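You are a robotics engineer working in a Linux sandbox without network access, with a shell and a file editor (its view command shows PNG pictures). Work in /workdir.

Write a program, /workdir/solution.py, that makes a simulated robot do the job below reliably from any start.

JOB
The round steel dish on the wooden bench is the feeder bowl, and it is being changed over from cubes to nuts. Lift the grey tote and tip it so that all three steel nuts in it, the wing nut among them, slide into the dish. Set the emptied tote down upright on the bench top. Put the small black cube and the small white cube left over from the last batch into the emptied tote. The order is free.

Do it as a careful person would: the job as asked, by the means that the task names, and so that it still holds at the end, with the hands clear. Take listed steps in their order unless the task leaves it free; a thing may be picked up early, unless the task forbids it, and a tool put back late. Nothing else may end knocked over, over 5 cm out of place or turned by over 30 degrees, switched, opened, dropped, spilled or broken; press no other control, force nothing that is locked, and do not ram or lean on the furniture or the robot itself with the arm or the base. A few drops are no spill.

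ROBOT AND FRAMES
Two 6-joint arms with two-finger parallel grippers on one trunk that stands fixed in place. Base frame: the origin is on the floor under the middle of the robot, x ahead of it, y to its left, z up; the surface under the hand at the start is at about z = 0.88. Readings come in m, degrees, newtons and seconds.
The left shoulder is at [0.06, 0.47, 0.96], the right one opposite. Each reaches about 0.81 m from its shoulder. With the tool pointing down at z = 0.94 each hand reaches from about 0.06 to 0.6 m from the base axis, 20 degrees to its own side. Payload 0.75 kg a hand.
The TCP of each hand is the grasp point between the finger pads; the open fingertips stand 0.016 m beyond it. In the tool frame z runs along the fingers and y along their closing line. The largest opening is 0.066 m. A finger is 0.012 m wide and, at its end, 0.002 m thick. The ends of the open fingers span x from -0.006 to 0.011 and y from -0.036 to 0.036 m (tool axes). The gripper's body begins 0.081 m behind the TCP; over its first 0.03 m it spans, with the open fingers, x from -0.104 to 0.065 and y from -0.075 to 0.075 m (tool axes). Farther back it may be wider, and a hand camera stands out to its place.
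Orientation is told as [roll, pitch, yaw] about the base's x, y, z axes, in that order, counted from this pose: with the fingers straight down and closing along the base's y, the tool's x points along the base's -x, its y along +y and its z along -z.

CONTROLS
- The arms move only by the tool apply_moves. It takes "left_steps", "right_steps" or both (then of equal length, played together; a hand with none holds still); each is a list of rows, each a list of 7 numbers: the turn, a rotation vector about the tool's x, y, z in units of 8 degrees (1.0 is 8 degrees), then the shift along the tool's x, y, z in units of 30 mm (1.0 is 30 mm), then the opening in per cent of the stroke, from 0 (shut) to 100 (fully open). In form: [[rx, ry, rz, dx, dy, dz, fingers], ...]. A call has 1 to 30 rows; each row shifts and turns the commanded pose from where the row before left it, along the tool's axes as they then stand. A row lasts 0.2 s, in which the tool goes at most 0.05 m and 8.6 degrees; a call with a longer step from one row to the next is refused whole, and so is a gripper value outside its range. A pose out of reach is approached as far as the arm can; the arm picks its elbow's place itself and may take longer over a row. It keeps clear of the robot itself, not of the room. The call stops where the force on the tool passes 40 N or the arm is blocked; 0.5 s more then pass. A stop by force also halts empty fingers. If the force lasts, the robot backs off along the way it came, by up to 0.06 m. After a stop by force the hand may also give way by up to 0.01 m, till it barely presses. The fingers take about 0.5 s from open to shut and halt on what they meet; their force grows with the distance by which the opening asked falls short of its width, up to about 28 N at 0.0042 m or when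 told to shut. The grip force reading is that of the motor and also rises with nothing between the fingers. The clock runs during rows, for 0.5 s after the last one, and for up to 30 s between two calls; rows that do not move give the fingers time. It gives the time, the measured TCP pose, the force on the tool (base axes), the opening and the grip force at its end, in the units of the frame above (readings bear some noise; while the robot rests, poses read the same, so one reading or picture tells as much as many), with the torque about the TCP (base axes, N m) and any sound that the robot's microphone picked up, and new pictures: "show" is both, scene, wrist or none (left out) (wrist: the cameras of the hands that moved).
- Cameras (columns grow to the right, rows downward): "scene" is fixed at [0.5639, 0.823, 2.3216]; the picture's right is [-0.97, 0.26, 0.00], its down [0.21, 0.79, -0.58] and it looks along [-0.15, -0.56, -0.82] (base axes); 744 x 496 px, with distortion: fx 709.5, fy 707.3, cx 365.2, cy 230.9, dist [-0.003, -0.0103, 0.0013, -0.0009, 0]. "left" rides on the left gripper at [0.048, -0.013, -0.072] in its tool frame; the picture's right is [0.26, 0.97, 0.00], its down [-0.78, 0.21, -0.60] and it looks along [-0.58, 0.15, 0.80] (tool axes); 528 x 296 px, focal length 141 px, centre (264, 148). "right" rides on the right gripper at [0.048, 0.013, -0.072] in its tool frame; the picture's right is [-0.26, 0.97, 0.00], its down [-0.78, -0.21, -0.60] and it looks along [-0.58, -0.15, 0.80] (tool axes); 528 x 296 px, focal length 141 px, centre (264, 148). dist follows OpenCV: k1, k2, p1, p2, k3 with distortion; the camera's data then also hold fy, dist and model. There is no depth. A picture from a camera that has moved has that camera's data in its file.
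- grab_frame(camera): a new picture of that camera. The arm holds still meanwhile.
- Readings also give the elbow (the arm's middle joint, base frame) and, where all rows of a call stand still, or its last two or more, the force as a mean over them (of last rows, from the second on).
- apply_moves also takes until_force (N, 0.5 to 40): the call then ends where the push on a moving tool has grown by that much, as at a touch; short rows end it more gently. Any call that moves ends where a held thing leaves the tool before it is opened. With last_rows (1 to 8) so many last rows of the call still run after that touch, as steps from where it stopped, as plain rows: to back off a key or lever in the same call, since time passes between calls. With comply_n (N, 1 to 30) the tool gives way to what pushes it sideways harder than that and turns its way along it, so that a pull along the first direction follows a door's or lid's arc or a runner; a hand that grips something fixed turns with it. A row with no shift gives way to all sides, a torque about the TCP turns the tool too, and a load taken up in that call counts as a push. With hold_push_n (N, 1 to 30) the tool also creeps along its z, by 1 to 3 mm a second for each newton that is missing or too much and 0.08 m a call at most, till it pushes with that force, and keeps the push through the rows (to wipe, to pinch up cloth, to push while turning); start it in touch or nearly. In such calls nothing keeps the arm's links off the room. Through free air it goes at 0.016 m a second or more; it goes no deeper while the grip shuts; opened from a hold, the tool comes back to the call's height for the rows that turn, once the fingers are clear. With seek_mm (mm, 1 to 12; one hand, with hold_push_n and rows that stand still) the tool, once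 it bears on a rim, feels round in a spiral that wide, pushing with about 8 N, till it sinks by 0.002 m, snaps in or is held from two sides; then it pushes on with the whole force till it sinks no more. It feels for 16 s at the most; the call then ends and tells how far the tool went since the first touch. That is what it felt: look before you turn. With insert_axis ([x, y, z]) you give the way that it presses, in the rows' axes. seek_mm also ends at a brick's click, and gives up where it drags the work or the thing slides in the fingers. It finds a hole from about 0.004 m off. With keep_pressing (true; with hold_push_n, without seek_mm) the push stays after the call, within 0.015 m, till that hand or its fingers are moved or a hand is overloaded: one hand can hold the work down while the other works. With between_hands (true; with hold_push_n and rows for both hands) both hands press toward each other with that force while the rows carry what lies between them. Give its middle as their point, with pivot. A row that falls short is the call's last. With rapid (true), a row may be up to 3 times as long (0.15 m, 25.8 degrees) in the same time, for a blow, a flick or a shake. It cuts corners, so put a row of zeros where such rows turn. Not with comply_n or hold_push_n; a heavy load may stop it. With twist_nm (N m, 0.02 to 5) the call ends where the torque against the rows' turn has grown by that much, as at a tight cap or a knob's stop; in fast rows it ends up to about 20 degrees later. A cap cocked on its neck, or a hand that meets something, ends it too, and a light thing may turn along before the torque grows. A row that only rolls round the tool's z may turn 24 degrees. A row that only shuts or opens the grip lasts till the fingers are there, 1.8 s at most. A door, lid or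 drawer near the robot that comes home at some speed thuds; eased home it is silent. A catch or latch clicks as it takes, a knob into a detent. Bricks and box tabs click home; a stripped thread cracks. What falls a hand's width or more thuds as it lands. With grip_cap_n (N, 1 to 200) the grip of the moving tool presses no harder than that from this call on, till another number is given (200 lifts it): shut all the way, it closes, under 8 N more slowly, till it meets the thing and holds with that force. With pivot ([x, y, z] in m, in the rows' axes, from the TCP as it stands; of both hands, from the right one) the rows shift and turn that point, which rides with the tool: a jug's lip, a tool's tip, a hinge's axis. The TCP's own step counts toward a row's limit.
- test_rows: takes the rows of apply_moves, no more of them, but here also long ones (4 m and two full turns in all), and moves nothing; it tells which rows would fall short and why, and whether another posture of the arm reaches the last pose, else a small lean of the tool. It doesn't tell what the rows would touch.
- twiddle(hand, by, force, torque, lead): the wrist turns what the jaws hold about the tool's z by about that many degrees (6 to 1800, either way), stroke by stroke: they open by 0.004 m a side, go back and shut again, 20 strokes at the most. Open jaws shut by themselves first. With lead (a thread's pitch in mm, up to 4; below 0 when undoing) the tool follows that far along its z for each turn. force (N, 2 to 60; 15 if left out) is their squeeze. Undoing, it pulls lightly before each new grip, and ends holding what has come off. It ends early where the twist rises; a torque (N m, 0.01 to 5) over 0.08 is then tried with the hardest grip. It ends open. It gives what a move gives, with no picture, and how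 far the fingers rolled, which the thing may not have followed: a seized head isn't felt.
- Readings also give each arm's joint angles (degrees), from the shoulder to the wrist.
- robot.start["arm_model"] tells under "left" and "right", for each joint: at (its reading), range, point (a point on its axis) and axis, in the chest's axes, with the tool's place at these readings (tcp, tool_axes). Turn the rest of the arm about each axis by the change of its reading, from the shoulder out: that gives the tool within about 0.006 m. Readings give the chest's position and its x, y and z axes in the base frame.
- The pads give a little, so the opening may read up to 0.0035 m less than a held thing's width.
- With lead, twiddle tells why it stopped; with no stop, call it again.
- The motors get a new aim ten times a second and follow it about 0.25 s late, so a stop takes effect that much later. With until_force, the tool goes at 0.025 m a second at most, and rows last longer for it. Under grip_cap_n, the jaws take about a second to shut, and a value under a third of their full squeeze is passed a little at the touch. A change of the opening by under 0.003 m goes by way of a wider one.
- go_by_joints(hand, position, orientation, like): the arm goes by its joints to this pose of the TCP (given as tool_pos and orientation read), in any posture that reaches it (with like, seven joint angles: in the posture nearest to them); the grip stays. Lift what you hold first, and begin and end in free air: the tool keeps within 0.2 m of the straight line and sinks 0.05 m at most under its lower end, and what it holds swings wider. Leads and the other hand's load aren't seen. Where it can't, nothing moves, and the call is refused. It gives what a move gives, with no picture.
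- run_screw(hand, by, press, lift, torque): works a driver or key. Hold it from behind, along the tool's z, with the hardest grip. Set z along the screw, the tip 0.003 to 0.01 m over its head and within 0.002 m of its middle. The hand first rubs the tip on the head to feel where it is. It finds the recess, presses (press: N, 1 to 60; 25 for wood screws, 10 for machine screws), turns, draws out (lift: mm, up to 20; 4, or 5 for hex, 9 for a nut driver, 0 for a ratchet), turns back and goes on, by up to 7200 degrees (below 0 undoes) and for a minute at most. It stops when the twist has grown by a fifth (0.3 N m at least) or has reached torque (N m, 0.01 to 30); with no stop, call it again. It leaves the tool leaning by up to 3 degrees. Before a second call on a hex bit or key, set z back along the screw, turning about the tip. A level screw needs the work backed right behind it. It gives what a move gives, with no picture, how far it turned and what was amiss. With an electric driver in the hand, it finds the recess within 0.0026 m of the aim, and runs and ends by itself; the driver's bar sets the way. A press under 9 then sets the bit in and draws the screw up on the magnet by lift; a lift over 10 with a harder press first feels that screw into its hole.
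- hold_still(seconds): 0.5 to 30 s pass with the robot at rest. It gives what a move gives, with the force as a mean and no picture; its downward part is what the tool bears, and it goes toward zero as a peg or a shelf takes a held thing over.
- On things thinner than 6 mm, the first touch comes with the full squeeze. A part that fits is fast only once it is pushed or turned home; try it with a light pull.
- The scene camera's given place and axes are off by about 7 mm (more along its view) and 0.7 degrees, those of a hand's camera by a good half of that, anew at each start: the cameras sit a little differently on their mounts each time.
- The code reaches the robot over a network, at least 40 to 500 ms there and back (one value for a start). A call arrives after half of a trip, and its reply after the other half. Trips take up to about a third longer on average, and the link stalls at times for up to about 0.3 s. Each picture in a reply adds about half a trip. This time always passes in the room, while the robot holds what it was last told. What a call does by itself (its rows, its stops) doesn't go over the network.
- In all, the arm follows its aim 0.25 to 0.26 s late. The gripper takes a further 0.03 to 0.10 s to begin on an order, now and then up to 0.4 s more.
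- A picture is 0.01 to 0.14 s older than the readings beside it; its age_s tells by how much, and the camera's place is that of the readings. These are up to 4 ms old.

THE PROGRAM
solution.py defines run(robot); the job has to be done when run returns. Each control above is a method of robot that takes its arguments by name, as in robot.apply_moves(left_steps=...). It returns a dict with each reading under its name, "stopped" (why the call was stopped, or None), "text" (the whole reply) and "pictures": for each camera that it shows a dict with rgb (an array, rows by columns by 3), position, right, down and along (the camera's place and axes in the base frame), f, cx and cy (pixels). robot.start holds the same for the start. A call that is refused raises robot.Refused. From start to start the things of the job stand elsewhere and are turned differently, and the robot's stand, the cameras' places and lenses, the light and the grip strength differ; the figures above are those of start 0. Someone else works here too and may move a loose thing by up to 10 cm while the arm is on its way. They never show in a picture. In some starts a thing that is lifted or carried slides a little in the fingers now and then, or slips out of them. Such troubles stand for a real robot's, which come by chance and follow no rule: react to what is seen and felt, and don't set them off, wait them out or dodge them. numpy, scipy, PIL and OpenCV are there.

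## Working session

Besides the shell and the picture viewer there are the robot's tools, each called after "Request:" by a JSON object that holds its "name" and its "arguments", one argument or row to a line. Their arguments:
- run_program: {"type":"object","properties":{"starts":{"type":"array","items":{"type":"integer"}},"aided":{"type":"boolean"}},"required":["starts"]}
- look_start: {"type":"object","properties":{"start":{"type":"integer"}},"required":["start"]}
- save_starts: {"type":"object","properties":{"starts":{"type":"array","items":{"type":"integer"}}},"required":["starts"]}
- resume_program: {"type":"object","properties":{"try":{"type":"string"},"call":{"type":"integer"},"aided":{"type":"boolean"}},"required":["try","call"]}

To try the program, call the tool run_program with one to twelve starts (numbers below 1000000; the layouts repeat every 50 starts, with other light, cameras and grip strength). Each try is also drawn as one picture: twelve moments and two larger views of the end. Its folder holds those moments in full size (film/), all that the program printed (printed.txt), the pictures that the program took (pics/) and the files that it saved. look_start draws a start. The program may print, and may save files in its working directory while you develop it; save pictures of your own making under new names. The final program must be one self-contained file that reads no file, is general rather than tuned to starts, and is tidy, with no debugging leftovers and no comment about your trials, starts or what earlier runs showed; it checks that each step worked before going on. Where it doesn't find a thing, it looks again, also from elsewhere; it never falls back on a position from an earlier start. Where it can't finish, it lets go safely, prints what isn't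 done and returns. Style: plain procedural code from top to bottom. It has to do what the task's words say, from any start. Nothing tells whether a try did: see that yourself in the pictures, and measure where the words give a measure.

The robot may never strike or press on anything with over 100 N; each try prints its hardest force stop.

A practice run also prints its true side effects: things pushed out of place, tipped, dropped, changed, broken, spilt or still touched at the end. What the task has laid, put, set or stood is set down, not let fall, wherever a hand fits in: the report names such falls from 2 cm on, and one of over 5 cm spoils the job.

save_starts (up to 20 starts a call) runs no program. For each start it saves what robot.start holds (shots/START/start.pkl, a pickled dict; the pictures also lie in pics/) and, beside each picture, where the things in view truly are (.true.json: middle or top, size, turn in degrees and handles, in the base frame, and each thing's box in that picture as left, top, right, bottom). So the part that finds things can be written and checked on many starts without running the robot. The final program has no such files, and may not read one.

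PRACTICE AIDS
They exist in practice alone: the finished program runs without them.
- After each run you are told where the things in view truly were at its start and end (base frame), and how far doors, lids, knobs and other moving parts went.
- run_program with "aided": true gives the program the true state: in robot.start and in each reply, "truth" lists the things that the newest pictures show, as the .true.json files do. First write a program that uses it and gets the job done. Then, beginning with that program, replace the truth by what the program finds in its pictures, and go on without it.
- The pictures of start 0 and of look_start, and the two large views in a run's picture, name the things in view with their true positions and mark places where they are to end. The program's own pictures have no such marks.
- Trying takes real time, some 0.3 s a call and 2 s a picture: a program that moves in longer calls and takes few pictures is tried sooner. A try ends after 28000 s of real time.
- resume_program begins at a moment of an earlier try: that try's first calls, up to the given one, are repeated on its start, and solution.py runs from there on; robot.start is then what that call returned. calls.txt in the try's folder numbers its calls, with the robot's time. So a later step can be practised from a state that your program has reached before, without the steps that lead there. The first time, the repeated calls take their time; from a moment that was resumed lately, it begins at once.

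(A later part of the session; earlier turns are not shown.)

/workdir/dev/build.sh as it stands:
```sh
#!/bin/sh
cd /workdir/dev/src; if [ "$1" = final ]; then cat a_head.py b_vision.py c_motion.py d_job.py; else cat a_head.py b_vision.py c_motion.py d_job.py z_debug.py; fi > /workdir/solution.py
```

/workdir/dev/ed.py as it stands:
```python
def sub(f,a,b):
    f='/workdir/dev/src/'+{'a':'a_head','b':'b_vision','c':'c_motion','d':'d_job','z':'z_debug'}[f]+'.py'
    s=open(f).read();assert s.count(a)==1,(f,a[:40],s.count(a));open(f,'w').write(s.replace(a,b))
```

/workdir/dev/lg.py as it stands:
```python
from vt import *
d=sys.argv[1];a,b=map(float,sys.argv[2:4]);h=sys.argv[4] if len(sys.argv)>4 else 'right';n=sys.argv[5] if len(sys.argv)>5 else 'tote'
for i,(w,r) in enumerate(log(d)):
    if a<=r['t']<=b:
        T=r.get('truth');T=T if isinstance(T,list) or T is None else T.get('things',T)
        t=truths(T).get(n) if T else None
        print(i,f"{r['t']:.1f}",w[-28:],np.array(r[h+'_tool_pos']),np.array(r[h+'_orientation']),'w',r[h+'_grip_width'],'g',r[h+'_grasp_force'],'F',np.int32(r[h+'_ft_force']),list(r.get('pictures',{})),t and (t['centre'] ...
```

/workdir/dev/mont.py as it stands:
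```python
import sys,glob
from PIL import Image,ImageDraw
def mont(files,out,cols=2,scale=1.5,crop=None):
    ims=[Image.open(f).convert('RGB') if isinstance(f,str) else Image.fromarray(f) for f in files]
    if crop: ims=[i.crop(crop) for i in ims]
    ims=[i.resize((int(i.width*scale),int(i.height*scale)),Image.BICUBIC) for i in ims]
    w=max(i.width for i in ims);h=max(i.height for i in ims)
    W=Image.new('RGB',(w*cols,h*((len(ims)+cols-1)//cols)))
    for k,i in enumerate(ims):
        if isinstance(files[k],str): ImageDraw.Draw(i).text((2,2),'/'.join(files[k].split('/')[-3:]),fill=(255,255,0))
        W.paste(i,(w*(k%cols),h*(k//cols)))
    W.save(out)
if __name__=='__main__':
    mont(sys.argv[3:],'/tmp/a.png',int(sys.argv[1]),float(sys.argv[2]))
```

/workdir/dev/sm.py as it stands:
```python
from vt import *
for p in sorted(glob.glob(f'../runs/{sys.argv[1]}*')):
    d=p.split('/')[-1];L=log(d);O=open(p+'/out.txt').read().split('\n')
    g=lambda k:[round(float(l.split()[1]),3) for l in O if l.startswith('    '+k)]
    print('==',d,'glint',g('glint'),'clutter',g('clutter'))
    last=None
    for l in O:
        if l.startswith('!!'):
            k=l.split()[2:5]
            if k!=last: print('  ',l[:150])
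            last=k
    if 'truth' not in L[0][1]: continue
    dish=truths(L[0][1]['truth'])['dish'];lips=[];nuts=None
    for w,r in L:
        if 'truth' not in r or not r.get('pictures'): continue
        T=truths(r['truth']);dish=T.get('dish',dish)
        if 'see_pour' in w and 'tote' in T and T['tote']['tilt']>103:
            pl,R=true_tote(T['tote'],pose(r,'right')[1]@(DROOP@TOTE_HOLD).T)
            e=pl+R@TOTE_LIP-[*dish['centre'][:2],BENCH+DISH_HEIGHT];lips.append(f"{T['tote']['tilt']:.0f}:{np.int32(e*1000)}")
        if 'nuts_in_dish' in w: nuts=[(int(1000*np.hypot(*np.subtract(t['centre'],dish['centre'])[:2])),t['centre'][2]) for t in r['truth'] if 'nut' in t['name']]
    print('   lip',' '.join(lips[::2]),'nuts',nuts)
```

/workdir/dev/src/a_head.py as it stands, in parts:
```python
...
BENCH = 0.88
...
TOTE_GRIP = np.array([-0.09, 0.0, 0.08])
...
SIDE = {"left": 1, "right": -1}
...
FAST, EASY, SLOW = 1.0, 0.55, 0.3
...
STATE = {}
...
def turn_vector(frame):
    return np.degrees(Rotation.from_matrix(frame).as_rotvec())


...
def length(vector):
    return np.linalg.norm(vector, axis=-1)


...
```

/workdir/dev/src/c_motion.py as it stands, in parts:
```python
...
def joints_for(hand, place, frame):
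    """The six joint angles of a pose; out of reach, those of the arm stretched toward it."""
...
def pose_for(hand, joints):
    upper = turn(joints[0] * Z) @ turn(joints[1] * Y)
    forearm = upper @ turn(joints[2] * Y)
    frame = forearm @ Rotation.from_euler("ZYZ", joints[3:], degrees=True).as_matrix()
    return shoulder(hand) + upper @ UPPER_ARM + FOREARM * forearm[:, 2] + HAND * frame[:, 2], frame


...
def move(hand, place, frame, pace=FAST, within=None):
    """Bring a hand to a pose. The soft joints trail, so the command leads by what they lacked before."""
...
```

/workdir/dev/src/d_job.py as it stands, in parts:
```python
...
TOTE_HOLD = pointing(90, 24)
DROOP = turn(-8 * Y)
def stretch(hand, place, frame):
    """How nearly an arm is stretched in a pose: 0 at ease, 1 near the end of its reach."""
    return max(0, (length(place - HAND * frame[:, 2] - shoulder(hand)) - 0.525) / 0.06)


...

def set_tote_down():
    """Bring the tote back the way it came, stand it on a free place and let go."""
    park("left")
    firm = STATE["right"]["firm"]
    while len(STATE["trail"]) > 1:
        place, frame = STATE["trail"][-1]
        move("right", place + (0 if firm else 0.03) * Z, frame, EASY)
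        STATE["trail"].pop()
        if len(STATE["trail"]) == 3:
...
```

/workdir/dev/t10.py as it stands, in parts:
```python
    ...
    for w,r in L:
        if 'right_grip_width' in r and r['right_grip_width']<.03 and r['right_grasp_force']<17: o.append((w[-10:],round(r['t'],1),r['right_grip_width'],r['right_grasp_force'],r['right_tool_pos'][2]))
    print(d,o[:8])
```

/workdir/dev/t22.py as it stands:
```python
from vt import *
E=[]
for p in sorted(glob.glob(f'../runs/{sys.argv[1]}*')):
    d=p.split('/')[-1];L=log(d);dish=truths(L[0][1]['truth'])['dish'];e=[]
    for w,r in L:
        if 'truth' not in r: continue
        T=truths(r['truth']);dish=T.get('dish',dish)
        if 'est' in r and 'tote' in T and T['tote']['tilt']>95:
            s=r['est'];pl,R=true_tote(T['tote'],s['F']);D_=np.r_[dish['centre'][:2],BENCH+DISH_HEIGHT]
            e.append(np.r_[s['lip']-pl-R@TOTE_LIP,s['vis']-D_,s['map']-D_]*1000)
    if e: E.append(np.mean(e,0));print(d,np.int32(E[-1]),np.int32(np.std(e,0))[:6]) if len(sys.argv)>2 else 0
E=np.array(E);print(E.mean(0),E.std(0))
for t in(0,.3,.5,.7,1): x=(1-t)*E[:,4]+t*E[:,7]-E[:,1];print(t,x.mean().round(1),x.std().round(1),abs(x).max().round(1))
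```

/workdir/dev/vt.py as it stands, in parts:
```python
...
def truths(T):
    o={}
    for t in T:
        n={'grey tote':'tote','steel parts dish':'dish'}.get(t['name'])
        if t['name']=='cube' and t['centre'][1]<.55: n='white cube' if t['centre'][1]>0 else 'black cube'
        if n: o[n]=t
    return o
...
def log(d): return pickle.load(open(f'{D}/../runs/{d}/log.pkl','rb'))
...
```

Request:
{"name": "run_program", "arguments": {
  "starts": [134,135,136,137,139,140,141,142,143,144],
  "aided": true
}}

```text
start 134: the program ran to its end; ended at 216 s after 158 calls; force stops 0; side effects: none; picture: runs/014_start134/film.png
truly, at the start (base frame, m): grey tote middle [0.42, 0.0, 0.94], turned -90.0 degrees; steel parts dish middle [0.48, -0.288, 0.901], turned -140.0 degrees; nut middle [0.42, 0.0, 0.888], turned -90.0 degrees; wing nut middle [0.45, -0.025, 0.894], turned -90.0 degrees; nut middle [0.42, -0.05, 0.888], turned -90.0 degrees; side bench top top [0.538, -0.12, 0.88], turned -90.0 degrees; cube middle [0.345, -0.281, 0.892], turned 30.0 degrees; cube middle [0.409, 0.205, 0.892], turned -86.0 degrees; pen middle [0.318, 0.744, 0.961], turned -93.0 degrees; pen middle [0.318, 0.786, 0.961], turned -88.0 degrees; cube middle [0.226, 0.746, 0.897], turned -89.0 degrees; spray bottle trigger middle [0.682, 0.352, 1.105], turned to -0.0 degrees (shut 0.0, open 20.0); worn pen middle [0.318, 0.828, 0.961], turned -96.0 degrees; microfibre cloth middle [0.433, -0.463, 0.883], its own corners [[0.286, -0.33, 0.883], [0.297, -0.59, 0.883], [0.563, -0.586, 0.883], [0.552, -0.327, 0.886]], 100% lying open; cube middle [0.226, 0.788, 0.897], turned -91.0 degrees; lid middle [0.7, -0.32, 1.09], turned -90.0 degrees
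truly, at the end (base frame, m): grey tote middle [0.413, -0.008, 0.94], turned -92.0 degrees; steel parts dish middle [0.48, -0.288, 0.901], turned -140.0 degrees; nut middle [0.49, -0.337, 0.902], turned 166.0 degrees; wing nut middle [0.459, -0.275, 0.904], turned 18.0 degrees; nut middle [0.496, -0.318, 0.902], turned 134.0 degrees; side bench top top [0.538, -0.12, 0.88], turned -90.0 degrees; cube middle [0.419, 0.037, 0.896], turned 87.0 degrees; cube middle [0.408, -0.05, 0.896], turned -93.0 degrees
truly, parts that move: spray bottle trigger turns from 0 (shut) to 20 (open) degrees: -0 at the start, -0 to -0 on the way, -0 at the end; second socket switch turns from -7 (shut) to 7 (open) degrees: 7 at the start, 7 to 7 on the way, 7 at the end
Done: tote emptied and set down
Done: nuts seen in the dish
Done: black cube put into the tote
Done: white cube put into the tote
Done: hands clear

start 135: the program ran to its end; ended at 267 s after 168 calls; force stops 0; side effects: none; picture: runs/014_start135/film.png
truly, at the start (base frame, m): grey tote middle [0.47, 0.05, 0.94], turned -90.0 degrees; steel parts dish middle [0.606, -0.26, 0.903], turned -106.0 degrees; nut middle [0.47, 0.05, 0.888], turned -90.0 degrees; wing nut middle [0.5, 0.025, 0.894], turned -90.0 degrees; nut middle [0.47, 0.0, 0.888], turned -90.0 degrees; side bench top top [0.588, -0.07, 0.88], turned -90.0 degrees; cube middle [0.3, -0.193, 0.892], turned 11.0 degrees; cube middle [0.457, 0.265, 0.892], turned 123.0 degrees; microfibre cloth middle [0.483, -0.413, 0.883], its own corners [[0.337, -0.28, 0.883], [0.347, -0.54, 0.883], [0.613, -0.535, 0.883], [0.602, -0.276, 0.881]], 100% lying open
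truly, at the end (base frame, m): grey tote middle [0.425, 0.035, 0.94], turned -91.0 degrees; steel parts dish middle [0.606, -0.26, 0.903], turned -106.0 degrees; nut middle [0.59, -0.212, 0.898], turned -38.0 degrees; wing nut middle [0.621, -0.225, 0.899], turned 159.0 degrees; nut middle [0.582, -0.234, 0.903], turned 144.0 degrees; side bench top top [0.588, -0.07, 0.88], turned -90.0 degrees; cube middle [0.422, 0.073, 0.896], turned -1.0 degrees; cube middle [0.43, -0.012, 0.896], turned 89.0 degrees
truly, parts that move: second socket switch turns from -7 (shut) to 7 (open) degrees: 7 at the start, 7 to 7 on the way, 7 at the end; socket switch turns from -7 (shut) to 7 (open) degrees: -7 at the start, -7 to -7 on the way, -7 at the end; spray bottle trigger turns from 0 (shut) to 20 (open) degrees: -0 at the start, -0 to -0 on the way, -0 at the end; desk lamp switch slides from 0 (shut) to 2 (open) mm: -0 at the start, -0 to -0 on the way, -0 at the end; right side bench drawer slides from 0 (shut) to 385 (open) mm: 0 at the start, 0 to 0 on the way, 0 at the end
Done: tote emptied and set down
Done: nuts seen in the dish
Done: black cube put into the tote
Done: white cube put into the tote
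Done: hands clear

start 136: the program ran to its end; ended at 248 s after 163 calls; force stops 0; side effects: none; picture: runs/014_start136/film.png
truly, at the start (base frame, m): grey tote middle [0.47, 0.05, 0.94], turned -90.0 degrees; steel parts dish middle [0.604, -0.207, 0.901], turned 176.0 degrees; nut middle [0.47, 0.05, 0.888], turned -90.0 degrees; wing nut middle [0.5, 0.025, 0.894], turned -90.0 degrees; nut middle [0.47, 0.0, 0.888], turned -90.0 degrees; side bench top top [0.588, -0.07, 0.88], turned -90.0 degrees; cube middle [0.351, -0.178, 0.892], turned 118.0 degrees; cube middle [0.464, 0.252, 0.892], turned 23.0 degrees; pen middle [0.368, 0.794, 0.961], turned -93.0 degrees; pen middle [0.368, 0.836, 0.961], turned -88.0 degrees; cube middle [0.276, 0.796, 0.897], turned -89.0 degrees; spray bottle trigger middle [0.732, 0.402, 1.105], turned to -0.0 degrees (shut 0.0, open 20.0)
truly, at the end (base frame, m): grey tote middle [0.463, -0.015, 0.94], turned -90.0 degrees; steel parts dish middle [0.604, -0.207, 0.901], turned 176.0 degrees; nut middle [0.584, -0.206, 0.898], turned -92.0 degrees; wing nut middle [0.588, -0.217, 0.899], turned 17.0 degrees; side bench top top [0.588, -0.07, 0.88], turned -90.0 degrees; cube middle [0.462, 0.025, 0.896], turned 180.0 degrees; cube middle [0.467, -0.046, 0.896], turned 2.0 degrees
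truly, parts that move: spray bottle trigger turns from 0 (shut) to 20 (open) degrees: -0 at the start, -0 to -0 on the way, -0 at the end; second socket switch turns from -7 (shut) to 7 (open) degrees: 7 at the start, 7 to 7 on the way, 7 at the end; right side bench drawer slides from 0 (shut) to 385 (open) mm: 0 at the start, 0 to 0 on the way, 0 at the end
Done: tote emptied and set down
Done: nuts seen in the dish
Done: black cube put into the tote
Done: white cube put into the tote
Done: hands clear

start 137: the program ran to its end; ended at 255 s after 168 calls; force stops 0; side effects: none; picture: runs/014_start137/film.png
truly, at the start (base frame, m): grey tote middle [0.42, 0.0, 0.94], turned -90.0 degrees; steel parts dish middle [0.456, -0.293, 0.901], turned 170.0 degrees; nut middle [0.42, 0.0, 0.888], turned -90.0 degrees; wing nut middle [0.45, -0.025, 0.894], turned -90.0 degrees; nut middle [0.42, -0.05, 0.888], turned -90.0 degrees; cube middle [0.269, -0.207, 0.892], turned -172.0 degrees; cube middle [0.438, 0.222, 0.892], turned -115.0 degrees; pen middle [0.318, 0.744, 0.961], turned -93.0 degrees; pen middle [0.318, 0.786, 0.961], turned -88.0 degrees; cube middle [0.226, 0.746, 0.897], turned -89.0 degrees; spray bottle trigger middle [0.682, 0.352, 1.105], turned to -0.0 degrees (shut 0.0, open 20.0); worn pen middle [0.318, 0.828, 0.961], turned -96.0 degrees; microfibre cloth middle [0.433, -0.463, 0.883], its own corners [[0.286, -0.33, 0.883], [0.297, -0.59, 0.883], [0.563, -0.586, 0.883], [0.552, -0.327, 0.886]], 100% lying open; lid middle [0.7, -0.32, 1.09], turned -90.0 degrees; cube middle [0.226, 0.788, 0.897], turned -91.0 degrees; cube pallet middle [0.205, 0.788, 0.886], turned -90.0 degrees
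truly, at the end (base frame, m): grey tote middle [0.415, 0.013, 0.94], turned -90.0 degrees; steel parts dish middle [0.456, -0.293, 0.901], turned 170.0 degrees; nut middle [0.451, -0.347, 0.902], turned 27.0 degrees; wing nut middle [0.466, -0.333, 0.899], turned -76.0 degrees; nut middle [0.441, -0.329, 0.898], turned 109.0 degrees; cube middle [0.425, 0.054, 0.896], turned 179.0 degrees; cube middle [0.408, -0.033, 0.896], turned -92.0 degrees
truly, parts that move: spray bottle trigger turns from 0 (shut) to 20 (open) degrees: -0 at the start, -0 to -0 on the way, -0 at the end; right side bench drawer slides from 0 (shut) to 385 (open) mm: 0 at the start, 0 to 0 on the way, 0 at the end; second socket switch turns from -7 (shut) to 7 (open) degrees: 7 at the start, 7 to 7 on the way, 7 at the end; socket switch turns from -7 (shut) to 7 (open) degrees: -7 at the start, -7 to -7 on the way, -7 at the end
Done: tote emptied and set down
Done: nuts seen in the dish
Done: black cube put into the tote
Done: white cube put into the tote
Done: hands clear

start 139: the program ran to its end; ended at 233 s after 158 calls; force stops 0; side effects: none; picture: runs/014_start139/film.png
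truly, at the start (base frame, m): grey tote middle [0.42, -0.05, 0.94], turned -90.0 degrees; steel parts dish middle [0.541, -0.329, 0.901], turned -141.0 degrees; nut middle [0.42, -0.05, 0.888], turned -90.0 degrees; wing nut middle [0.45, -0.075, 0.894], turned -90.0 degrees; nut middle [0.42, -0.1, 0.888], turned -90.0 degrees; side bench top top [0.538, -0.17, 0.88], turned -90.0 degrees; cube middle [0.394, -0.325, 0.892], turned 162.0 degrees; cube middle [0.489, 0.163, 0.892], turned 147.0 degrees; pen middle [0.318, 0.694, 0.961], turned -93.0 degrees; pen middle [0.318, 0.736, 0.961], turned -88.0 degrees; cube middle [0.226, 0.696, 0.897], turned -89.0 degrees; worn pen middle [0.318, 0.778, 0.961], turned -96.0 degrees; cube middle [0.226, 0.738, 0.897], turned -91.0 degrees; pen rack middle [0.318, 0.778, 0.914], turned -90.0 degrees; pen middle [0.318, 0.82, 0.961], turned -86.0 degrees; cube pallet middle [0.205, 0.738, 0.886], turned -90.0 degrees
truly, at the end (base frame, m): grey tote middle [0.335, 0.018, 0.94], turned -92.0 degrees; steel parts dish middle [0.541, -0.329, 0.901], turned -141.0 degrees; nut middle [0.539, -0.332, 0.902], turned -90.0 degrees; wing nut middle [0.525, -0.34, 0.904], turned 61.0 degrees; nut middle [0.597, -0.338, 0.902], turned 104.0 degrees; side bench top top [0.538, -0.17, 0.88], turned -90.0 degrees; cube middle [0.333, 0.028, 0.896], turned -92.0 degrees; cube middle [0.326, -0.051, 0.896], turned 175.0 degrees
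truly, parts that move: second socket switch turns from -7 (shut) to 7 (open) degrees: 7 at the start, 7 to 7 on the way, 7 at the end; spray bottle trigger turns from 0 (shut) to 20 (open) degrees: -0 at the start, -0 to -0 on the way, -0 at the end; socket switch turns from -7 (shut) to 7 (open) degrees: -7 at the start, -7 to -7 on the way, -7 at the end
Done: tote emptied and set down
Done: nuts seen in the dish
Done: black cube put into the tote
Done: white cube put into the tote
Done: hands clear

start 140: the program ran to its end; ended at 234 s after 168 calls; force stops 0; side effects: none; picture: runs/014_start140/film.png
truly, at the start (base frame, m): grey tote middle [0.42, 0.0, 0.94], turned -90.0 degrees; steel parts dish middle [0.519, -0.276, 0.901], turned -48.0 degrees; nut middle [0.42, 0.0, 0.888], turned -90.0 degrees; wing nut middle [0.45, -0.025, 0.894], turned -90.0 degrees; nut middle [0.42, -0.05, 0.888], turned -90.0 degrees; side bench top top [0.538, -0.12, 0.88], turned -90.0 degrees; cube middle [0.317, -0.222, 0.892], turned 85.0 degrees; cube middle [0.375, 0.2, 0.892], turned -141.0 degrees; pen middle [0.318, 0.744, 0.961], turned -93.0 degrees; pen middle [0.318, 0.786, 0.961], turned -88.0 degrees; spray bottle trigger middle [0.682, 0.352, 1.105], turned to -0.0 degrees (shut 0.0, open 20.0); cube middle [0.226, 0.746, 0.897], turned -89.0 degrees; worn pen middle [0.318, 0.828, 0.961], turned -96.0 degrees; microfibre cloth middle [0.433, -0.463, 0.883], its own corners [[0.286, -0.33, 0.883], [0.297, -0.59, 0.883], [0.563, -0.586, 0.883], [0.552, -0.327, 0.886]], 100% lying open; lid middle [0.7, -0.32, 1.09], turned -90.0 degrees; cube middle [0.226, 0.788, 0.897], turned -91.0 degrees
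truly, at the end (base frame, m): grey tote middle [0.406, -0.004, 0.94], turned -90.0 degrees; steel parts dish middle [0.519, -0.276, 0.901], turned -48.0 degrees; nut middle [0.477, -0.283, 0.902], turned 76.0 degrees; wing nut middle [0.559, -0.282, 0.899], turned 87.0 degrees; nut middle [0.491, -0.289, 0.898], turned -173.0 degrees; side bench top top [0.538, -0.12, 0.88], turned -90.0 degrees; cube middle [0.398, 0.037, 0.896], turned 92.0 degrees; cube middle [0.415, -0.047, 0.896], turned -176.0 degrees
truly, parts that move: spray bottle trigger turns from 0 (shut) to 20 (open) degrees: -0 at the start, -0 to -0 on the way, -0 at the end; second socket switch turns from -7 (shut) to 7 (open) degrees: 7 at the start, 7 to 7 on the way, 7 at the end; socket switch turns from -7 (shut) to 7 (open) degrees: -7 at the start, -7 to -7 on the way, -7 at the end
Done: tote emptied and set down
Done: nuts seen in the dish
Done: black cube put into the tote
Done: white cube put into the tote
Done: hands clear

start 141: the program ran to its end; ended at 219 s after 161 calls; force stops 0; side effects: none; picture: runs/014_start141/film.png
truly, at the start (base frame, m): grey tote middle [0.42, -0.05, 0.94], turned -90.0 degrees; steel parts dish middle [0.44, -0.324, 0.901], turned -166.0 degrees; nut middle [0.42, -0.05, 0.888], turned -90.0 degrees; wing nut middle [0.45, -0.075, 0.894], turned -90.0 degrees; nut middle [0.42, -0.1, 0.888], turned -90.0 degrees; side bench top top [0.538, -0.17, 0.88], turned -90.0 degrees; cube middle [0.288, -0.322, 0.892], turned 26.0 degrees; cube middle [0.541, 0.19, 0.892], turned -160.0 degrees; pen middle [0.318, 0.694, 0.961], turned -93.0 degrees; pen middle [0.318, 0.736, 0.961], turned -88.0 degrees; cube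 middle [0.226, 0.696, 0.897], turned -89.0 degrees; worn pen middle [0.318, 0.778, 0.961], turned -96.0 degrees; cube middle [0.226, 0.738, 0.897], turned -91.0 degrees; pen rack middle [0.318, 0.778, 0.914], turned -90.0 degrees; pen middle [0.318, 0.82, 0.961], turned -86.0 degrees; cube pallet middle [0.205, 0.738, 0.886], turned -90.0 degrees
truly, at the end (base frame, m): grey tote middle [0.385, -0.027, 0.94], turned -90.0 degrees; steel parts dish middle [0.44, -0.324, 0.901], turned -166.0 degrees; nut middle [0.478, -0.332, 0.898], turned 112.0 degrees; wing nut middle [0.407, -0.317, 0.904], turned 113.0 degrees; nut middle [0.423, -0.319, 0.898], turned 34.0 degrees; side bench top top [0.538, -0.17, 0.88], turned -90.0 degrees; cube middle [0.388, 0.02, 0.896], turned 89.0 degrees; cube middle [0.391, -0.077, 0.896], turned -177.0 degrees
truly, parts that move: second socket switch turns from -7 (shut) to 7 (open) degrees: 7 at the start, 7 to 7 on the way, 7 at the end; spray bottle trigger turns from 0 (shut) to 20 (open) degrees: -0 at the start, -0 to -0 on the way, -0 at the end; socket switch turns from -7 (shut) to 7 (open) degrees: -7 at the start, -7 to -7 on the way, -7 at the end
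Done: tote emptied and set down
Done: nuts seen in the dish
Done: black cube put into the tote
Done: white cube put into the tote
Done: hands clear

start 142: the program ran to its end; ended at 268 s after 158 calls; force stops 0; side effects: none; picture: runs/014_start142/film.png
truly, at the start (base frame, m): grey tote middle [0.42, 0.05, 0.94], turned -90.0 degrees; steel parts dish middle [0.475, -0.226, 0.901], turned -138.0 degrees; nut middle [0.42, 0.05, 0.888], turned -90.0 degrees; wing nut middle [0.45, 0.025, 0.894], turned -90.0 degrees; nut middle [0.42, 0.0, 0.888], turned -90.0 degrees; side bench top top [0.538, -0.07, 0.88], turned -90.0 degrees; cube middle [0.24, -0.157, 0.892], turned -129.0 degrees; cube middle [0.522, 0.232, 0.892], turned 173.0 degrees; pen middle [0.318, 0.794, 0.961], turned -93.0 degrees; spray bottle trigger middle [0.682, 0.402, 1.105], turned to -0.0 degrees (shut 0.0, open 20.0); pen middle [0.318, 0.836, 0.961], turned -88.0 degrees; cube middle [0.226, 0.796, 0.897], turned -89.0 degrees; worn pen middle [0.318, 0.878, 0.961], turned -96.0 degrees
truly, at the end (base frame, m): grey tote middle [0.364, 0.07, 0.94], turned -90.0 degrees; steel parts dish middle [0.475, -0.226, 0.901], turned -137.0 degrees; nut middle [0.47, -0.278, 0.902], turned -53.0 degrees; wing nut middle [0.443, -0.262, 0.9], turned 151.0 degrees; nut middle [0.447, -0.232, 0.898], turned 76.0 degrees; side bench top top [0.538, -0.07, 0.88], turned -90.0 degrees; cube middle [0.362, 0.111, 0.896], turned 179.0 degrees; cube middle [0.358, 0.032, 0.896], turned 178.0 degrees; microfibre cloth middle [0.433, -0.413, 0.883], its own corners [[0.286, -0.28, 0.883], [0.297, -0.54, 0.883], [0.563, -0.536, 0.883], [0.552, -0.277, 0.886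]], 100% lying open
truly, parts that move: spray bottle trigger turns from 0 (shut) to 20 (open) degrees: -0 at the start, -0 to -0 on the way, -0 at the end; socket switch turns from -7 (shut) to 7 (open) degrees: -7 at the start, -7 to -7 on the way, -7 at the end; second socket switch turns from -7 (shut) to 7 (open) degrees: 7 at the start, 7 to 7 on the way, 7 at the end
Done: tote emptied and set down
Done: nuts seen in the dish
Done: black cube put into the tote
Done: white cube put into the tote
Done: hands clear

start 143: the program ran to its end; ended at 216 s after 161 calls; force stops 0; side effects: none; picture: runs/014_start143/film.png
truly, at the start (base frame, m): grey tote middle [0.42, 0.05, 0.94], turned -90.0 degrees; steel parts dish middle [0.555, -0.25, 0.903], turned 73.0 degrees; nut middle [0.42, 0.05, 0.888], turned -90.0 degrees; wing nut middle [0.45, 0.025, 0.894], turned -90.0 degrees; nut middle [0.42, 0.0, 0.888], turned -90.0 degrees; side bench top top [0.538, -0.07, 0.88], turned -90.0 degrees; cube middle [0.26, -0.26, 0.892], turned 58.0 degrees; cube middle [0.48, 0.281, 0.892], turned -149.0 degrees; pen middle [0.318, 0.794, 0.961], turned -93.0 degrees; spray bottle trigger middle [0.682, 0.402, 1.105], turned to -0.0 degrees (shut 0.0, open 20.0); pen middle [0.318, 0.836, 0.961], turned -88.0 degrees; cube middle [0.226, 0.796, 0.897], turned -89.0 degrees
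truly, at the end (base frame, m): grey tote middle [0.409, 0.053, 0.94], turned -89.0 degrees; steel parts dish middle [0.555, -0.25, 0.903], turned 73.0 degrees; nut middle [0.549, -0.277, 0.905], turned -149.0 degrees; wing nut middle [0.527, -0.247, 0.905], turned 58.0 degrees; nut middle [0.517, -0.289, 0.905], turned -12.0 degrees; cube middle [0.404, 0.097, 0.896], turned -176.0 degrees; cube middle [0.42, 0.008, 0.896], turned -177.0 degrees; microfibre cloth middle [0.433, -0.413, 0.883], its own corners [[0.286, -0.28, 0.883], [0.297, -0.54, 0.883], [0.563, -0.536, 0.883], [0.552, -0.277, 0.881]], 100% lying open
truly, parts that move: spray bottle trigger turns from 0 (shut) to 20 (open) degrees: -0 at the start, -0 to -0 on the way, -0 at the end; right side bench drawer slides from 0 (shut) to 385 (open) mm: 0 at the start, 0 to 0 on the way, 0 at the end; socket switch turns from -7 (shut) to 7 (open) degrees: -7 at the start, -7 to -7 on the way, -7 at the end; second socket switch turns from -7 (shut) to 7 (open) degrees: 7 at the start, 7 to 7 on the way, 7 at the end
Done: tote emptied and set down
Done: nuts seen in the dish
Done: black cube put into the tote
Done: white cube put into the tote
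Done: hands clear

start 144: the program ran to its end; ended at 255 s after 182 calls; force stops 2, the hardest at 40 N; side effects: none; picture: runs/014_start144/film.png
truly, at the start (base frame, m): grey tote middle [0.47, 0.05, 0.94], turned -90.0 degrees; steel parts dish middle [0.59, -0.236, 0.901], turned -144.0 degrees; nut middle [0.47, 0.05, 0.888], turned -90.0 degrees; wing nut middle [0.5, 0.025, 0.894], turned -90.0 degrees; nut middle [0.47, 0.0, 0.888], turned -90.0 degrees; side bench top top [0.588, -0.07, 0.88], turned -90.0 degrees; cube middle [0.366, -0.177, 0.892], turned 23.0 degrees; cube middle [0.51, 0.253, 0.892], turned -94.0 degrees; pen middle [0.368, 0.794, 0.961], turned -93.0 degrees; pen middle [0.368, 0.836, 0.961], turned -88.0 degrees; cube middle [0.276, 0.796, 0.897], turned -89.0 degrees; spray bottle trigger middle [0.732, 0.402, 1.105], turned to -0.0 degrees (shut 0.0, open 20.0)
truly, at the end (base frame, m): grey tote middle [0.414, 0.038, 0.94], turned -90.0 degrees; steel parts dish middle [0.59, -0.236, 0.901], turned -144.0 degrees; nut middle [0.566, -0.285, 0.902], turned -108.0 degrees; wing nut middle [0.58, -0.252, 0.899], turned -122.0 degrees; nut middle [0.59, -0.214, 0.902], turned -130.0 degrees; side bench top top [0.588, -0.07, 0.88], turned -90.0 degrees; cube middle [0.416, 0.061, 0.896], turned -1.0 degrees; cube middle [0.409, -0.032, 0.896], turned -92.0 degrees
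truly, parts that move: spray bottle trigger turns from 0 (shut) to 20 (open) degrees: -0 at the start, -0 to -0 on the way, -0 at the end; second socket switch turns from -7 (shut) to 7 (open) degrees: 7 at the start, 7 to 7 on the way, 7 at the end; right side bench drawer slides from 0 (shut) to 385 (open) mm: 0 at the start, 0 to 0 on the way, 0 at the end; socket switch turns from -7 (shut) to 7 (open) degrees: -7 at the start, -7 to -7 on the way, -7 at the end
Setback: the right arm is blocked.
Done: tote emptied and set down
Done: nuts seen in the dish
Done: black cube put into the tote
Done: white cube put into the tote
Done: hands clear
```

```bash
cd /workdir/dev && python3 sm.py 014; python3 t22.py 01[34]
```

```text
== 014_start134 glint [0.079] clutter [1887.0]
   lip 105:[17 14 20] 118:[14 16 23] nuts [(50, 0.902), (24, 0.904), (34, 0.902)]
== 014_start135 glint [0.067] clutter [1921.0]
   lip 110:[ 9 23 23] 123:[ 9 21 31] nuts [(50, 0.898), (38, 0.899), (35, 0.903)]
== 014_start136 glint [0.042] clutter [2020.0]
   lip 105:[ 1 12 12] 119:[ 6 14 25] nuts [(20, 0.898), (18, 0.899), (42, 0.898)]
== 014_start137 glint [0.036] clutter [1822.0]
   lip 105:[ 1  0 18] 121:[10 21 23] nuts [(54, 0.902), (41, 0.899), (39, 0.898)]
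== 014_start139 glint [0.031] clutter [1389.0]
   lip 110:[ 8  7 25] 123:[11 12 25] nuts [(3, 0.902), (19, 0.904), (56, 0.902)]
== 014_start140 glint [0.052] clutter [2174.0]
   lip 110:[ 0 39 23] 123:[ 0 37 24] nuts [(42, 0.902), (40, 0.899), (30, 0.898)]
== 014_start141 glint [0.041] clutter [2064.0]
   lip 107:[ 7 24 26] 119:[ 5 20 23] nuts [(38, 0.898), (33, 0.904), (17, 0.898)]
== 014_start142 glint [0.062] clutter [1802.0]
   lip 107:[ 8  5 20] 121:[10 12 21] nuts [(52, 0.902), (48, 0.9), (28, 0.898)]
== 014_start143 glint [0.047] clutter [1461.0]
   lip 105:[ 4 16 18] 117:[ 4 14 22] nuts [(27, 0.905), (28, 0.905), (54, 0.905)]
== 014_start144 glint [0.078] clutter [1760.0]
   !! 26.5 take_tote stopped in row 1 (right hand): the force on the tool passed its limit at 40 N (the readings are from after the stop); the commanded 
   !!SETBACK in move the right arm is blocked
   lip 108:[ 8 18 24] 121:[ 8 15 24] nuts [(54, 0.902), (18, 0.899), (21, 0.902)]
[-0.516 -1.207  1.413  0.425 -4.781  3.802 -0.776 -0.458  0.   ] [14.404  5.205 15.276 15.773  8.286 14.474  3.43   7.716  0.   ]
0 -3.6 8.4 17.9
0.3 -2.3 7.7 16.1
0.5 -1.4 7.8 15.7
0.7 -0.5 8.4 16.4
1 0.7 9.9 20.7
```

```bash
cd /workdir/dev; python3 lg.py 014_start144 19 33 | cut -c1-190; cat > t23.py <<'EOF'
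from vt import *
for p in sorted(glob.glob(f'../runs/{sys.argv[1]}*')):
    d=p.split('/')[-1];last={}
    for w,r in log(d):
        for n,t in truths(r.get('truth',[])).items():
            if n in('tote','dish') and n in last and length(np.subtract(t['centre'],last[n]))>.012 and (n=='dish' or r['right_grip_width']>.015) and not w.endswith('set_tote_down'): print(d,r['t'],w,n,last[n],t['centre'])
            last[n]=t['centre']
EOF
python3 t23.py 01[234]
```

```text
12 19.0 take_tote [0.38  0.049 0.96 ] [ -1.3 -25.1  89.7] w 0.0083 g 33.0 F [ 0 -1  6] [] ([0.472, 0.048, 0.94], -91.0, 0, [0.88, 1.0])
13 19.0 take_tote [0.38  0.049 0.96 ] [ -1.3 -25.1  89.7] w 0.0083 g 33.0 F [ 0 -1  6] ['scene'] ([0.472, 0.048, 0.94], -91.0, 0, [0.88, 1.0])
14 23.3 take_tote [0.338 0.05  0.961] [ -7.7 -22.4  92.2] w 0.005 g 33.2 F [15 23  0] [] ([0.429, 0.049, 0.941], -91.0, 0, [0.88, 1.002])
15 24.5 take_tote [0.334 0.05  0.963] [ -8.2 -22.2  92.5] w 0.0049 g 33.1 F [16 29 -9] [] ([0.425, 0.05, 0.943], -90.0, 0, [0.882, 1.003])
16 25.5 take_tote [0.336 0.052 0.971] [ -8.8 -22.8  92.9] w 0.0049 g 33.2 F [ 13  24 -18] [] ([0.427, 0.054, 0.951], -90.0, 1, [0.888, 1.013])
17 26.5 take_tote [0.336 0.051 0.969] [ -8.6 -22.5  92.4] w 0.0049 g 33.3 F [ -7 -13  -7] [] ([0.427, 0.051, 0.949], -91.0, 0, [0.888, 1.01])
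18 28.1 take_tote [0.337 0.051 0.968] [ -9.  -22.6  92.6] w 0.0049 g 33.0 F [-4 -7 -3] [] ([0.428, 0.052, 0.948], -90.0, 1, [0.886, 1.01])
19 29.7 let_go/set_tote_down/lower [0.322 0.04  0.96 ] [ -7.4 -28.9  95.2] w 0.0049 g 32.5 F [ 9 17  5] [] ([0.413, 0.045, 0.94], -86.0, 0, [0.88, 1.0])
20 30.5 let_go/set_tote_down/lower [0.322 0.04  0.96 ] [ -7.6 -29.7  95.2] w 0.0049 g 32.9 F [ 8 15  9] [] ([0.413, 0.045, 0.94], -86.0, 0, [0.88, 1.0])
21 31.4 let_go/set_tote_down/lower [0.322 0.041 0.96 ] [ -8.  -30.3  95.4] w 0.0049 g 33.8 F [ 7 12 12] [] ([0.413, 0.045, 0.94], -86.0, 0, [0.88, 1.0])
22 32.2 let_go/set_tote_down/lower [0.322 0.042 0.96 ] [ -8.1 -31.   95.3] w 0.0049 g 32.7 F [ 6  7 15] [] ([0.413, 0.045, 0.94], -86.0, 0, [0.88, 1.0])
013_start27 151.7 nuts_in_dish tote [0.39, 0.038, 0.94] [0.392, 0.11, 0.94]
013_start32 268.0 stow_cube/close_in tote [0.406, -0.013, 0.94] [0.409, -0.026, 0.94]
013_start32 284.3 stow_cube tote [0.407, -0.028, 0.94] [0.401, 0.007, 0.94]
014_start136 159.9 let_go/park tote [0.419, 0.046, 0.94] [0.464, -0.015, 0.94]
014_start139 150.2 look_into_tote tote [0.395, -0.047, 0.94] [0.378, -0.03, 0.94]
014_start139 150.2 look_into_tote tote [0.378, -0.03, 0.94] [0.352, -0.003, 0.94]
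014_start139 153.4 let_go/park tote [0.352, -0.003, 0.94] [0.339, 0.01, 0.94]
```

```bash
cd /workdir/dev && grep "take_tote r\|tip_tote r" ../runs/014_start144/out.txt | head -8 | cut -c1-130; python3 - <<'EOF'
from vt import *
# highest force readings by phase
B={}
for p in sorted(glob.glob('../runs/01[234]*')):
    d=p.split('/')[-1];b={}
    for w,r in log(d):
        for h in SIDE: b[w,h]=max(b.get((w,h),0),length(r[h+'_ft_force']))
    for k in b: B.setdefault(k,[]).append(b[k])
for k,v in B.items():
    if max(v)>30: print(k,np.int32(sorted(v)[::-1][:12]))
EOF
```

```text
56.9 take_tote r [0.314 0.034 0.99 ] err [-2 -1  0] lead [ 0  1 33] F 14 w 0.0052 q [ 61  25  72   7  57 -36]
58.7 take_tote r [0.304 0.019 1.054] err [ -1   3 -16] lead [ 1 -3 30] F 14 w 0.0052 q [ 61  22  63   6  71 -35]
62.1 tip_tote r [ 0.35  -0.112  1.137] err [ 0  7 -2] lead [ 0 -7 16] F 21 w 0.0052 q [54  5 71 -8 79  1]
66.9 tip_tote r [ 0.409 -0.15   1.183] err [ 0  0 12] lead [0 0 1] F 29 w 0.0052 q [46 12 53 -9 91 55]
73.2 tip_tote r [ 0.448 -0.157  1.202] err [  8   3 -17] lead [-7 -2 19] F 24 w 0.0048 q [33  5 64 13 70 71]
76.6 tip_tote r [ 0.449 -0.164  1.235] err [ 0 -4  5] lead [-7  1 13] F 16 w 0.0049 q [27  5 62 28 71 83]
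78.4 tip_tote r [ 0.529 -0.111  1.24 ] err [ 0 -3  6] lead [0 3 7] F 28 w 0.0049 q [32 14 57 18 46 82]
87.9 tip_tote r [ 0.551 -0.131  1.2  ] err [ 1  1 -2] lead [-10  -5  29] F 22 w 0.0049 q [27 12 72 40 34 63]
('take_tote/close_in', 'right') [31 25 23 23 23 22 21 21 20 20 20 19]
('take_tote', 'right') [35 33 31 31 30 29 29 27 27 25 25 25]
('tip_tote', 'right') [35 35 33 33 33 33 32 32 32 32 32 32]
('tip_tote/see_pour', 'right') [30 26 24 23 23 22 22 21 21 21 21 21]
('set_tote_down', 'right') [35 33 33 33 33 33 32 32 32 32 32 32]
('look_into_tote', 'right') [32 29 28 28 27 26 26 26 26 25 25 25]
('stow_cube/close_in', 'left') [34 32 31 30 29 28 28 28 28 27 26 26]
('stow_cube/close_in', 'right') [32 32 32 32 31 30 28 27 27 26 25 25]
('stow_cube', 'left') [30 24 22 21 20 20 19 19 18 17 16 14]
('stow_cube', 'right') [34 26 21 20 20 20 19 18 17 16 16 16]
('stow_cube/lower', 'left') [35 33 26 25 25 25 24 23 23 21 21 20]
('stow_cube/lower', 'right') [30 29 27 23 22 22 22 22 21 20 20 20]
('stow_cube/look_into_tote', 'left') [33 31 31 30 30 29 28 28 28 28 28 27]
('stow_cube/look_into_tote', 'right') [33 33 32 30 30 29 29 28 27 27 27 27]
('stow_cube/locate/park', 'left') [32  5  3  2  2  2  1  1  1  1]
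('let_go/lower', 'left') [37]
```

```bash
cd /workdir/dev && cat > tq.py <<'EOF'
from vt import *
d=sys.argv[1];a,b=map(float,sys.argv[2:4]);h='right'
for w,r in log(d):
    if a<=r['t']<=b and not r.get('pictures'):
        q=np.delete(r[h+'_joint angles'],2);p,R=pose_for(h,q);J=[]
        for i in range(6):
            p2,R2=pose_for(h,q+.01*np.eye(6)[i]);J.append(np.r_[p2-p,np.radians(turn_vector(R2@R.T))]/np.radians(.01))
        print(r['t'],w[-12:],'q',q,'tau',(np.array(J)@np.r_[r[h+'_ft_force'],r[h+'_moment']]).round(1),np.array(r[h+'_tool_pos']),np.int32(r[h+'_ft_force']),np.array(r[h+'_elbow']).round(2))
EOF
python3 tq.py 014_start144 16 29; python3 tq.py 014_start144 49 59; python3 tq.py 012_start4 16 27
```

```text
16.6 ote/close_in q [ 53.9  39.7  51.5  14.3  67.9 -37.4] tau [-0.3 -3.5 -2.5  0.1 -0.5 -0.1] [0.381 0.049 0.965] [1 1 6] [ 0.2  -0.28  1.16]
17.4 ote/close_in q [ 54.   39.5  53.   14.4  66.6 -37.6] tau [-1.7 -7.6 -8.2 -0.1 -3.7 -0. ] [0.381 0.049 0.96 ] [13 15 14] [ 0.2  -0.28  1.15]
19.0 take_tote q [ 54.   39.5  53.   14.4  66.7 -38.7] tau [-0.9 -4.2 -2.5 -0.6 -0.7 -0.2] [0.38  0.049 0.96 ] [ 0 -1  6] [ 0.2  -0.28  1.15]
23.3 take_tote q [ 60.2  33.   63.7   5.7  60.4 -32.4] tau [-1.6 -0.1 -6.2 -0.  -5.2  0.1] [0.338 0.05  0.961] [15 23  0] [ 0.17 -0.29  1.18]
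24.5 take_tote q [ 60.7  32.4  64.3   5.   60.2 -31.8] tau [-0.7  5.9 -3.7  0.4 -5.4  0.2] [0.334 0.05  0.963] [16 29 -9] [ 0.16 -0.29  1.18]
25.5 take_tote q [ 60.7  32.3  63.3   4.9  60.5 -32.1] tau [-0.2 11.1  1.1  0.4 -3.7  0.3] [0.336 0.052 0.971] [ 13  24 -18] [ 0.16 -0.29  1.18]
26.5 take_tote q [ 60.7  32.4  63.3   4.7  60.8 -31.5] tau [0.  4.2 5.9 0.2 3.2 0.1] [0.336 0.051 0.969] [ -7 -13  -7] [ 0.16 -0.29  1.18]
28.1 take_tote q [ 60.7  32.4  63.7   4.5  60.1 -31.6] tau [0.  2.1 3.2 0.3 1.8 0.1] [0.337 0.051 0.968] [-4 -7 -3] [ 0.16 -0.29  1.18]
49.2 ote/close_in q [ 57.7  29.9  69.5  15.7  60.1 -40.6] tau [-0.5 -2.9  0.3 -0.3  1.8 -0. ] [0.323 0.035 0.96 ] [-3 -8  6] [ 0.17 -0.3   1.19]
50.8 take_tote q [ 57.8  29.9  69.5  15.6  60.1 -41.2] tau [-0.1 -3.4 -1.7 -0.5 -0.3 -0.1] [0.323 0.036 0.96 ] [-1 -2  5] [ 0.17 -0.3   1.19]
54.5 take_tote q [ 61.   28.2  71.9   7.1  57.3 -36.1] tau [-1.2  1.1 -5.2  0.2 -4.5  0.2] [0.317 0.036 0.961] [13 21 -2] [ 0.15 -0.3   1.2 ]
55.9 take_tote q [ 61.2  26.5  72.3   7.5  57.7 -36.6] tau [-0.4  8.8  5.2 -0.1  0.6  0.2] [0.313 0.034 0.974] [  1   2 -15] [ 0.15 -0.31  1.2 ]
56.9 take_tote q [ 61.2  25.   72.3   7.2  57.4 -36.8] tau [0.2 7.9 3.9 0.4 0.5 0.3] [0.314 0.034 0.99 ] [  2   6 -12] [ 0.15 -0.31  1.21]
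58.7 take_tote q [ 61.1  22.6  63.1   6.8  71.8 -35.4] tau [0.3 7.9 4.6 0.3 0.3 0.2] [0.304 0.019 1.054] [  1   3 -14] [ 0.14 -0.32  1.22]
16.4 ote/close_in q [ 52.8  42.   47.7  16.4  73.6 -37.9] tau [-0.3 -4.  -3.1  0.2 -1.   0. ] [0.381 0.043 0.961] [3 3 7] [ 0.21 -0.27  1.14]
18.1 take_tote q [ 52.8  42.1  47.8  16.4  73.5 -39.3] tau [ 0.5 -3.4 -1.7 -0.7 -0.1 -0.3] [0.381 0.043 0.96 ] [-2 -1  5] [ 0.21 -0.27  1.14]
22.6 take_tote q [ 57.8  35.2  59.    8.7  66.1 -35.4] tau [-2.3 -1.1 -7.1 -0.3 -6.  -0. ] [0.35  0.043 0.963] [18 24  1] [ 0.18 -0.28  1.17]
24.3 take_tote q [ 58.5  34.7  59.3   8.4  66.5 -34.2] tau [-0.3 -0.2 -0.6  0.2 -0.6  0.1] [0.344 0.043 0.965] [1 1 0] [ 0.17 -0.28  1.17]
26.1 take_tote q [ 58.5  34.4  59.8   8.8  66.3 -34.3] tau [ 0.7  0.6 -0.1  0.3 -0.4  0. ] [0.341 0.043 0.967] [ 0  2 -1] [ 0.17 -0.28  1.17]
```

```bash
cd /workdir/dev && python3 - <<'EOF'
from ed import sub
sub('d','''    nearer = -0.05 * min(far, 1) * frame[:, 0]
    level = frame @ STATE["hold"][1]
    move("right", here + nearer + 0.03 * Z, level, SLOW, within=0.012)
''','''    level = frame @ STATE["hold"][1]
    move("right", here + 0.04 * Z, level, SLOW, within=0.02)
''')
sub('d','''move("right", here + nearer + [-0.01, -0.02, 0.11], level, SLOW, within=0.02)''','''move("right", here + [-0.01 - 0.015 * far, -0.02, 0.11], level, SLOW, within=0.025)''')
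sub('d','trust = 0.7 *','trust = 0.5 *')
EOF
./build.sh; python3 - <<'EOF'
from vt import *
for T in([.42,-.05],[.42,.05],[.47,0],[.47,.05],[.48,.06],[.485,.07]):
    h=np.r_[T,BENCH]+TOTE_GRIP;far=stretch('right',h,TOTE_HOLD);L=DROOP@TOTE_HOLD
    print(T,round(far,2),[joints_for('right',*p)[1:3].round() for p in((h,TOTE_HOLD),(h+.04*Z,L),(h+[-.01-.015*far,-.02,.11],L))])
EOF
```

```text
[0.42, -0.05] 0 [array([17., 90.]), array([13., 89.]), array([ 7., 83.])]
[0.42, 0.05] 0.36 [array([34., 62.]), array([30., 62.]), array([25., 57.])]
[0.47, 0] 0.18 [array([31., 67.]), array([27., 67.]), array([22., 62.])]
[0.47, 0.05] 0.8 [array([41., 49.]), array([37., 49.]), array([31., 46.])]
[0.48, 0.06] 1.02 [array([46., 41.]), array([42., 41.]), array([35., 39.])]
[0.485, 0.07] 1.19 [array([51., 31.]), array([47., 32.]), array([40., 31.])]
```

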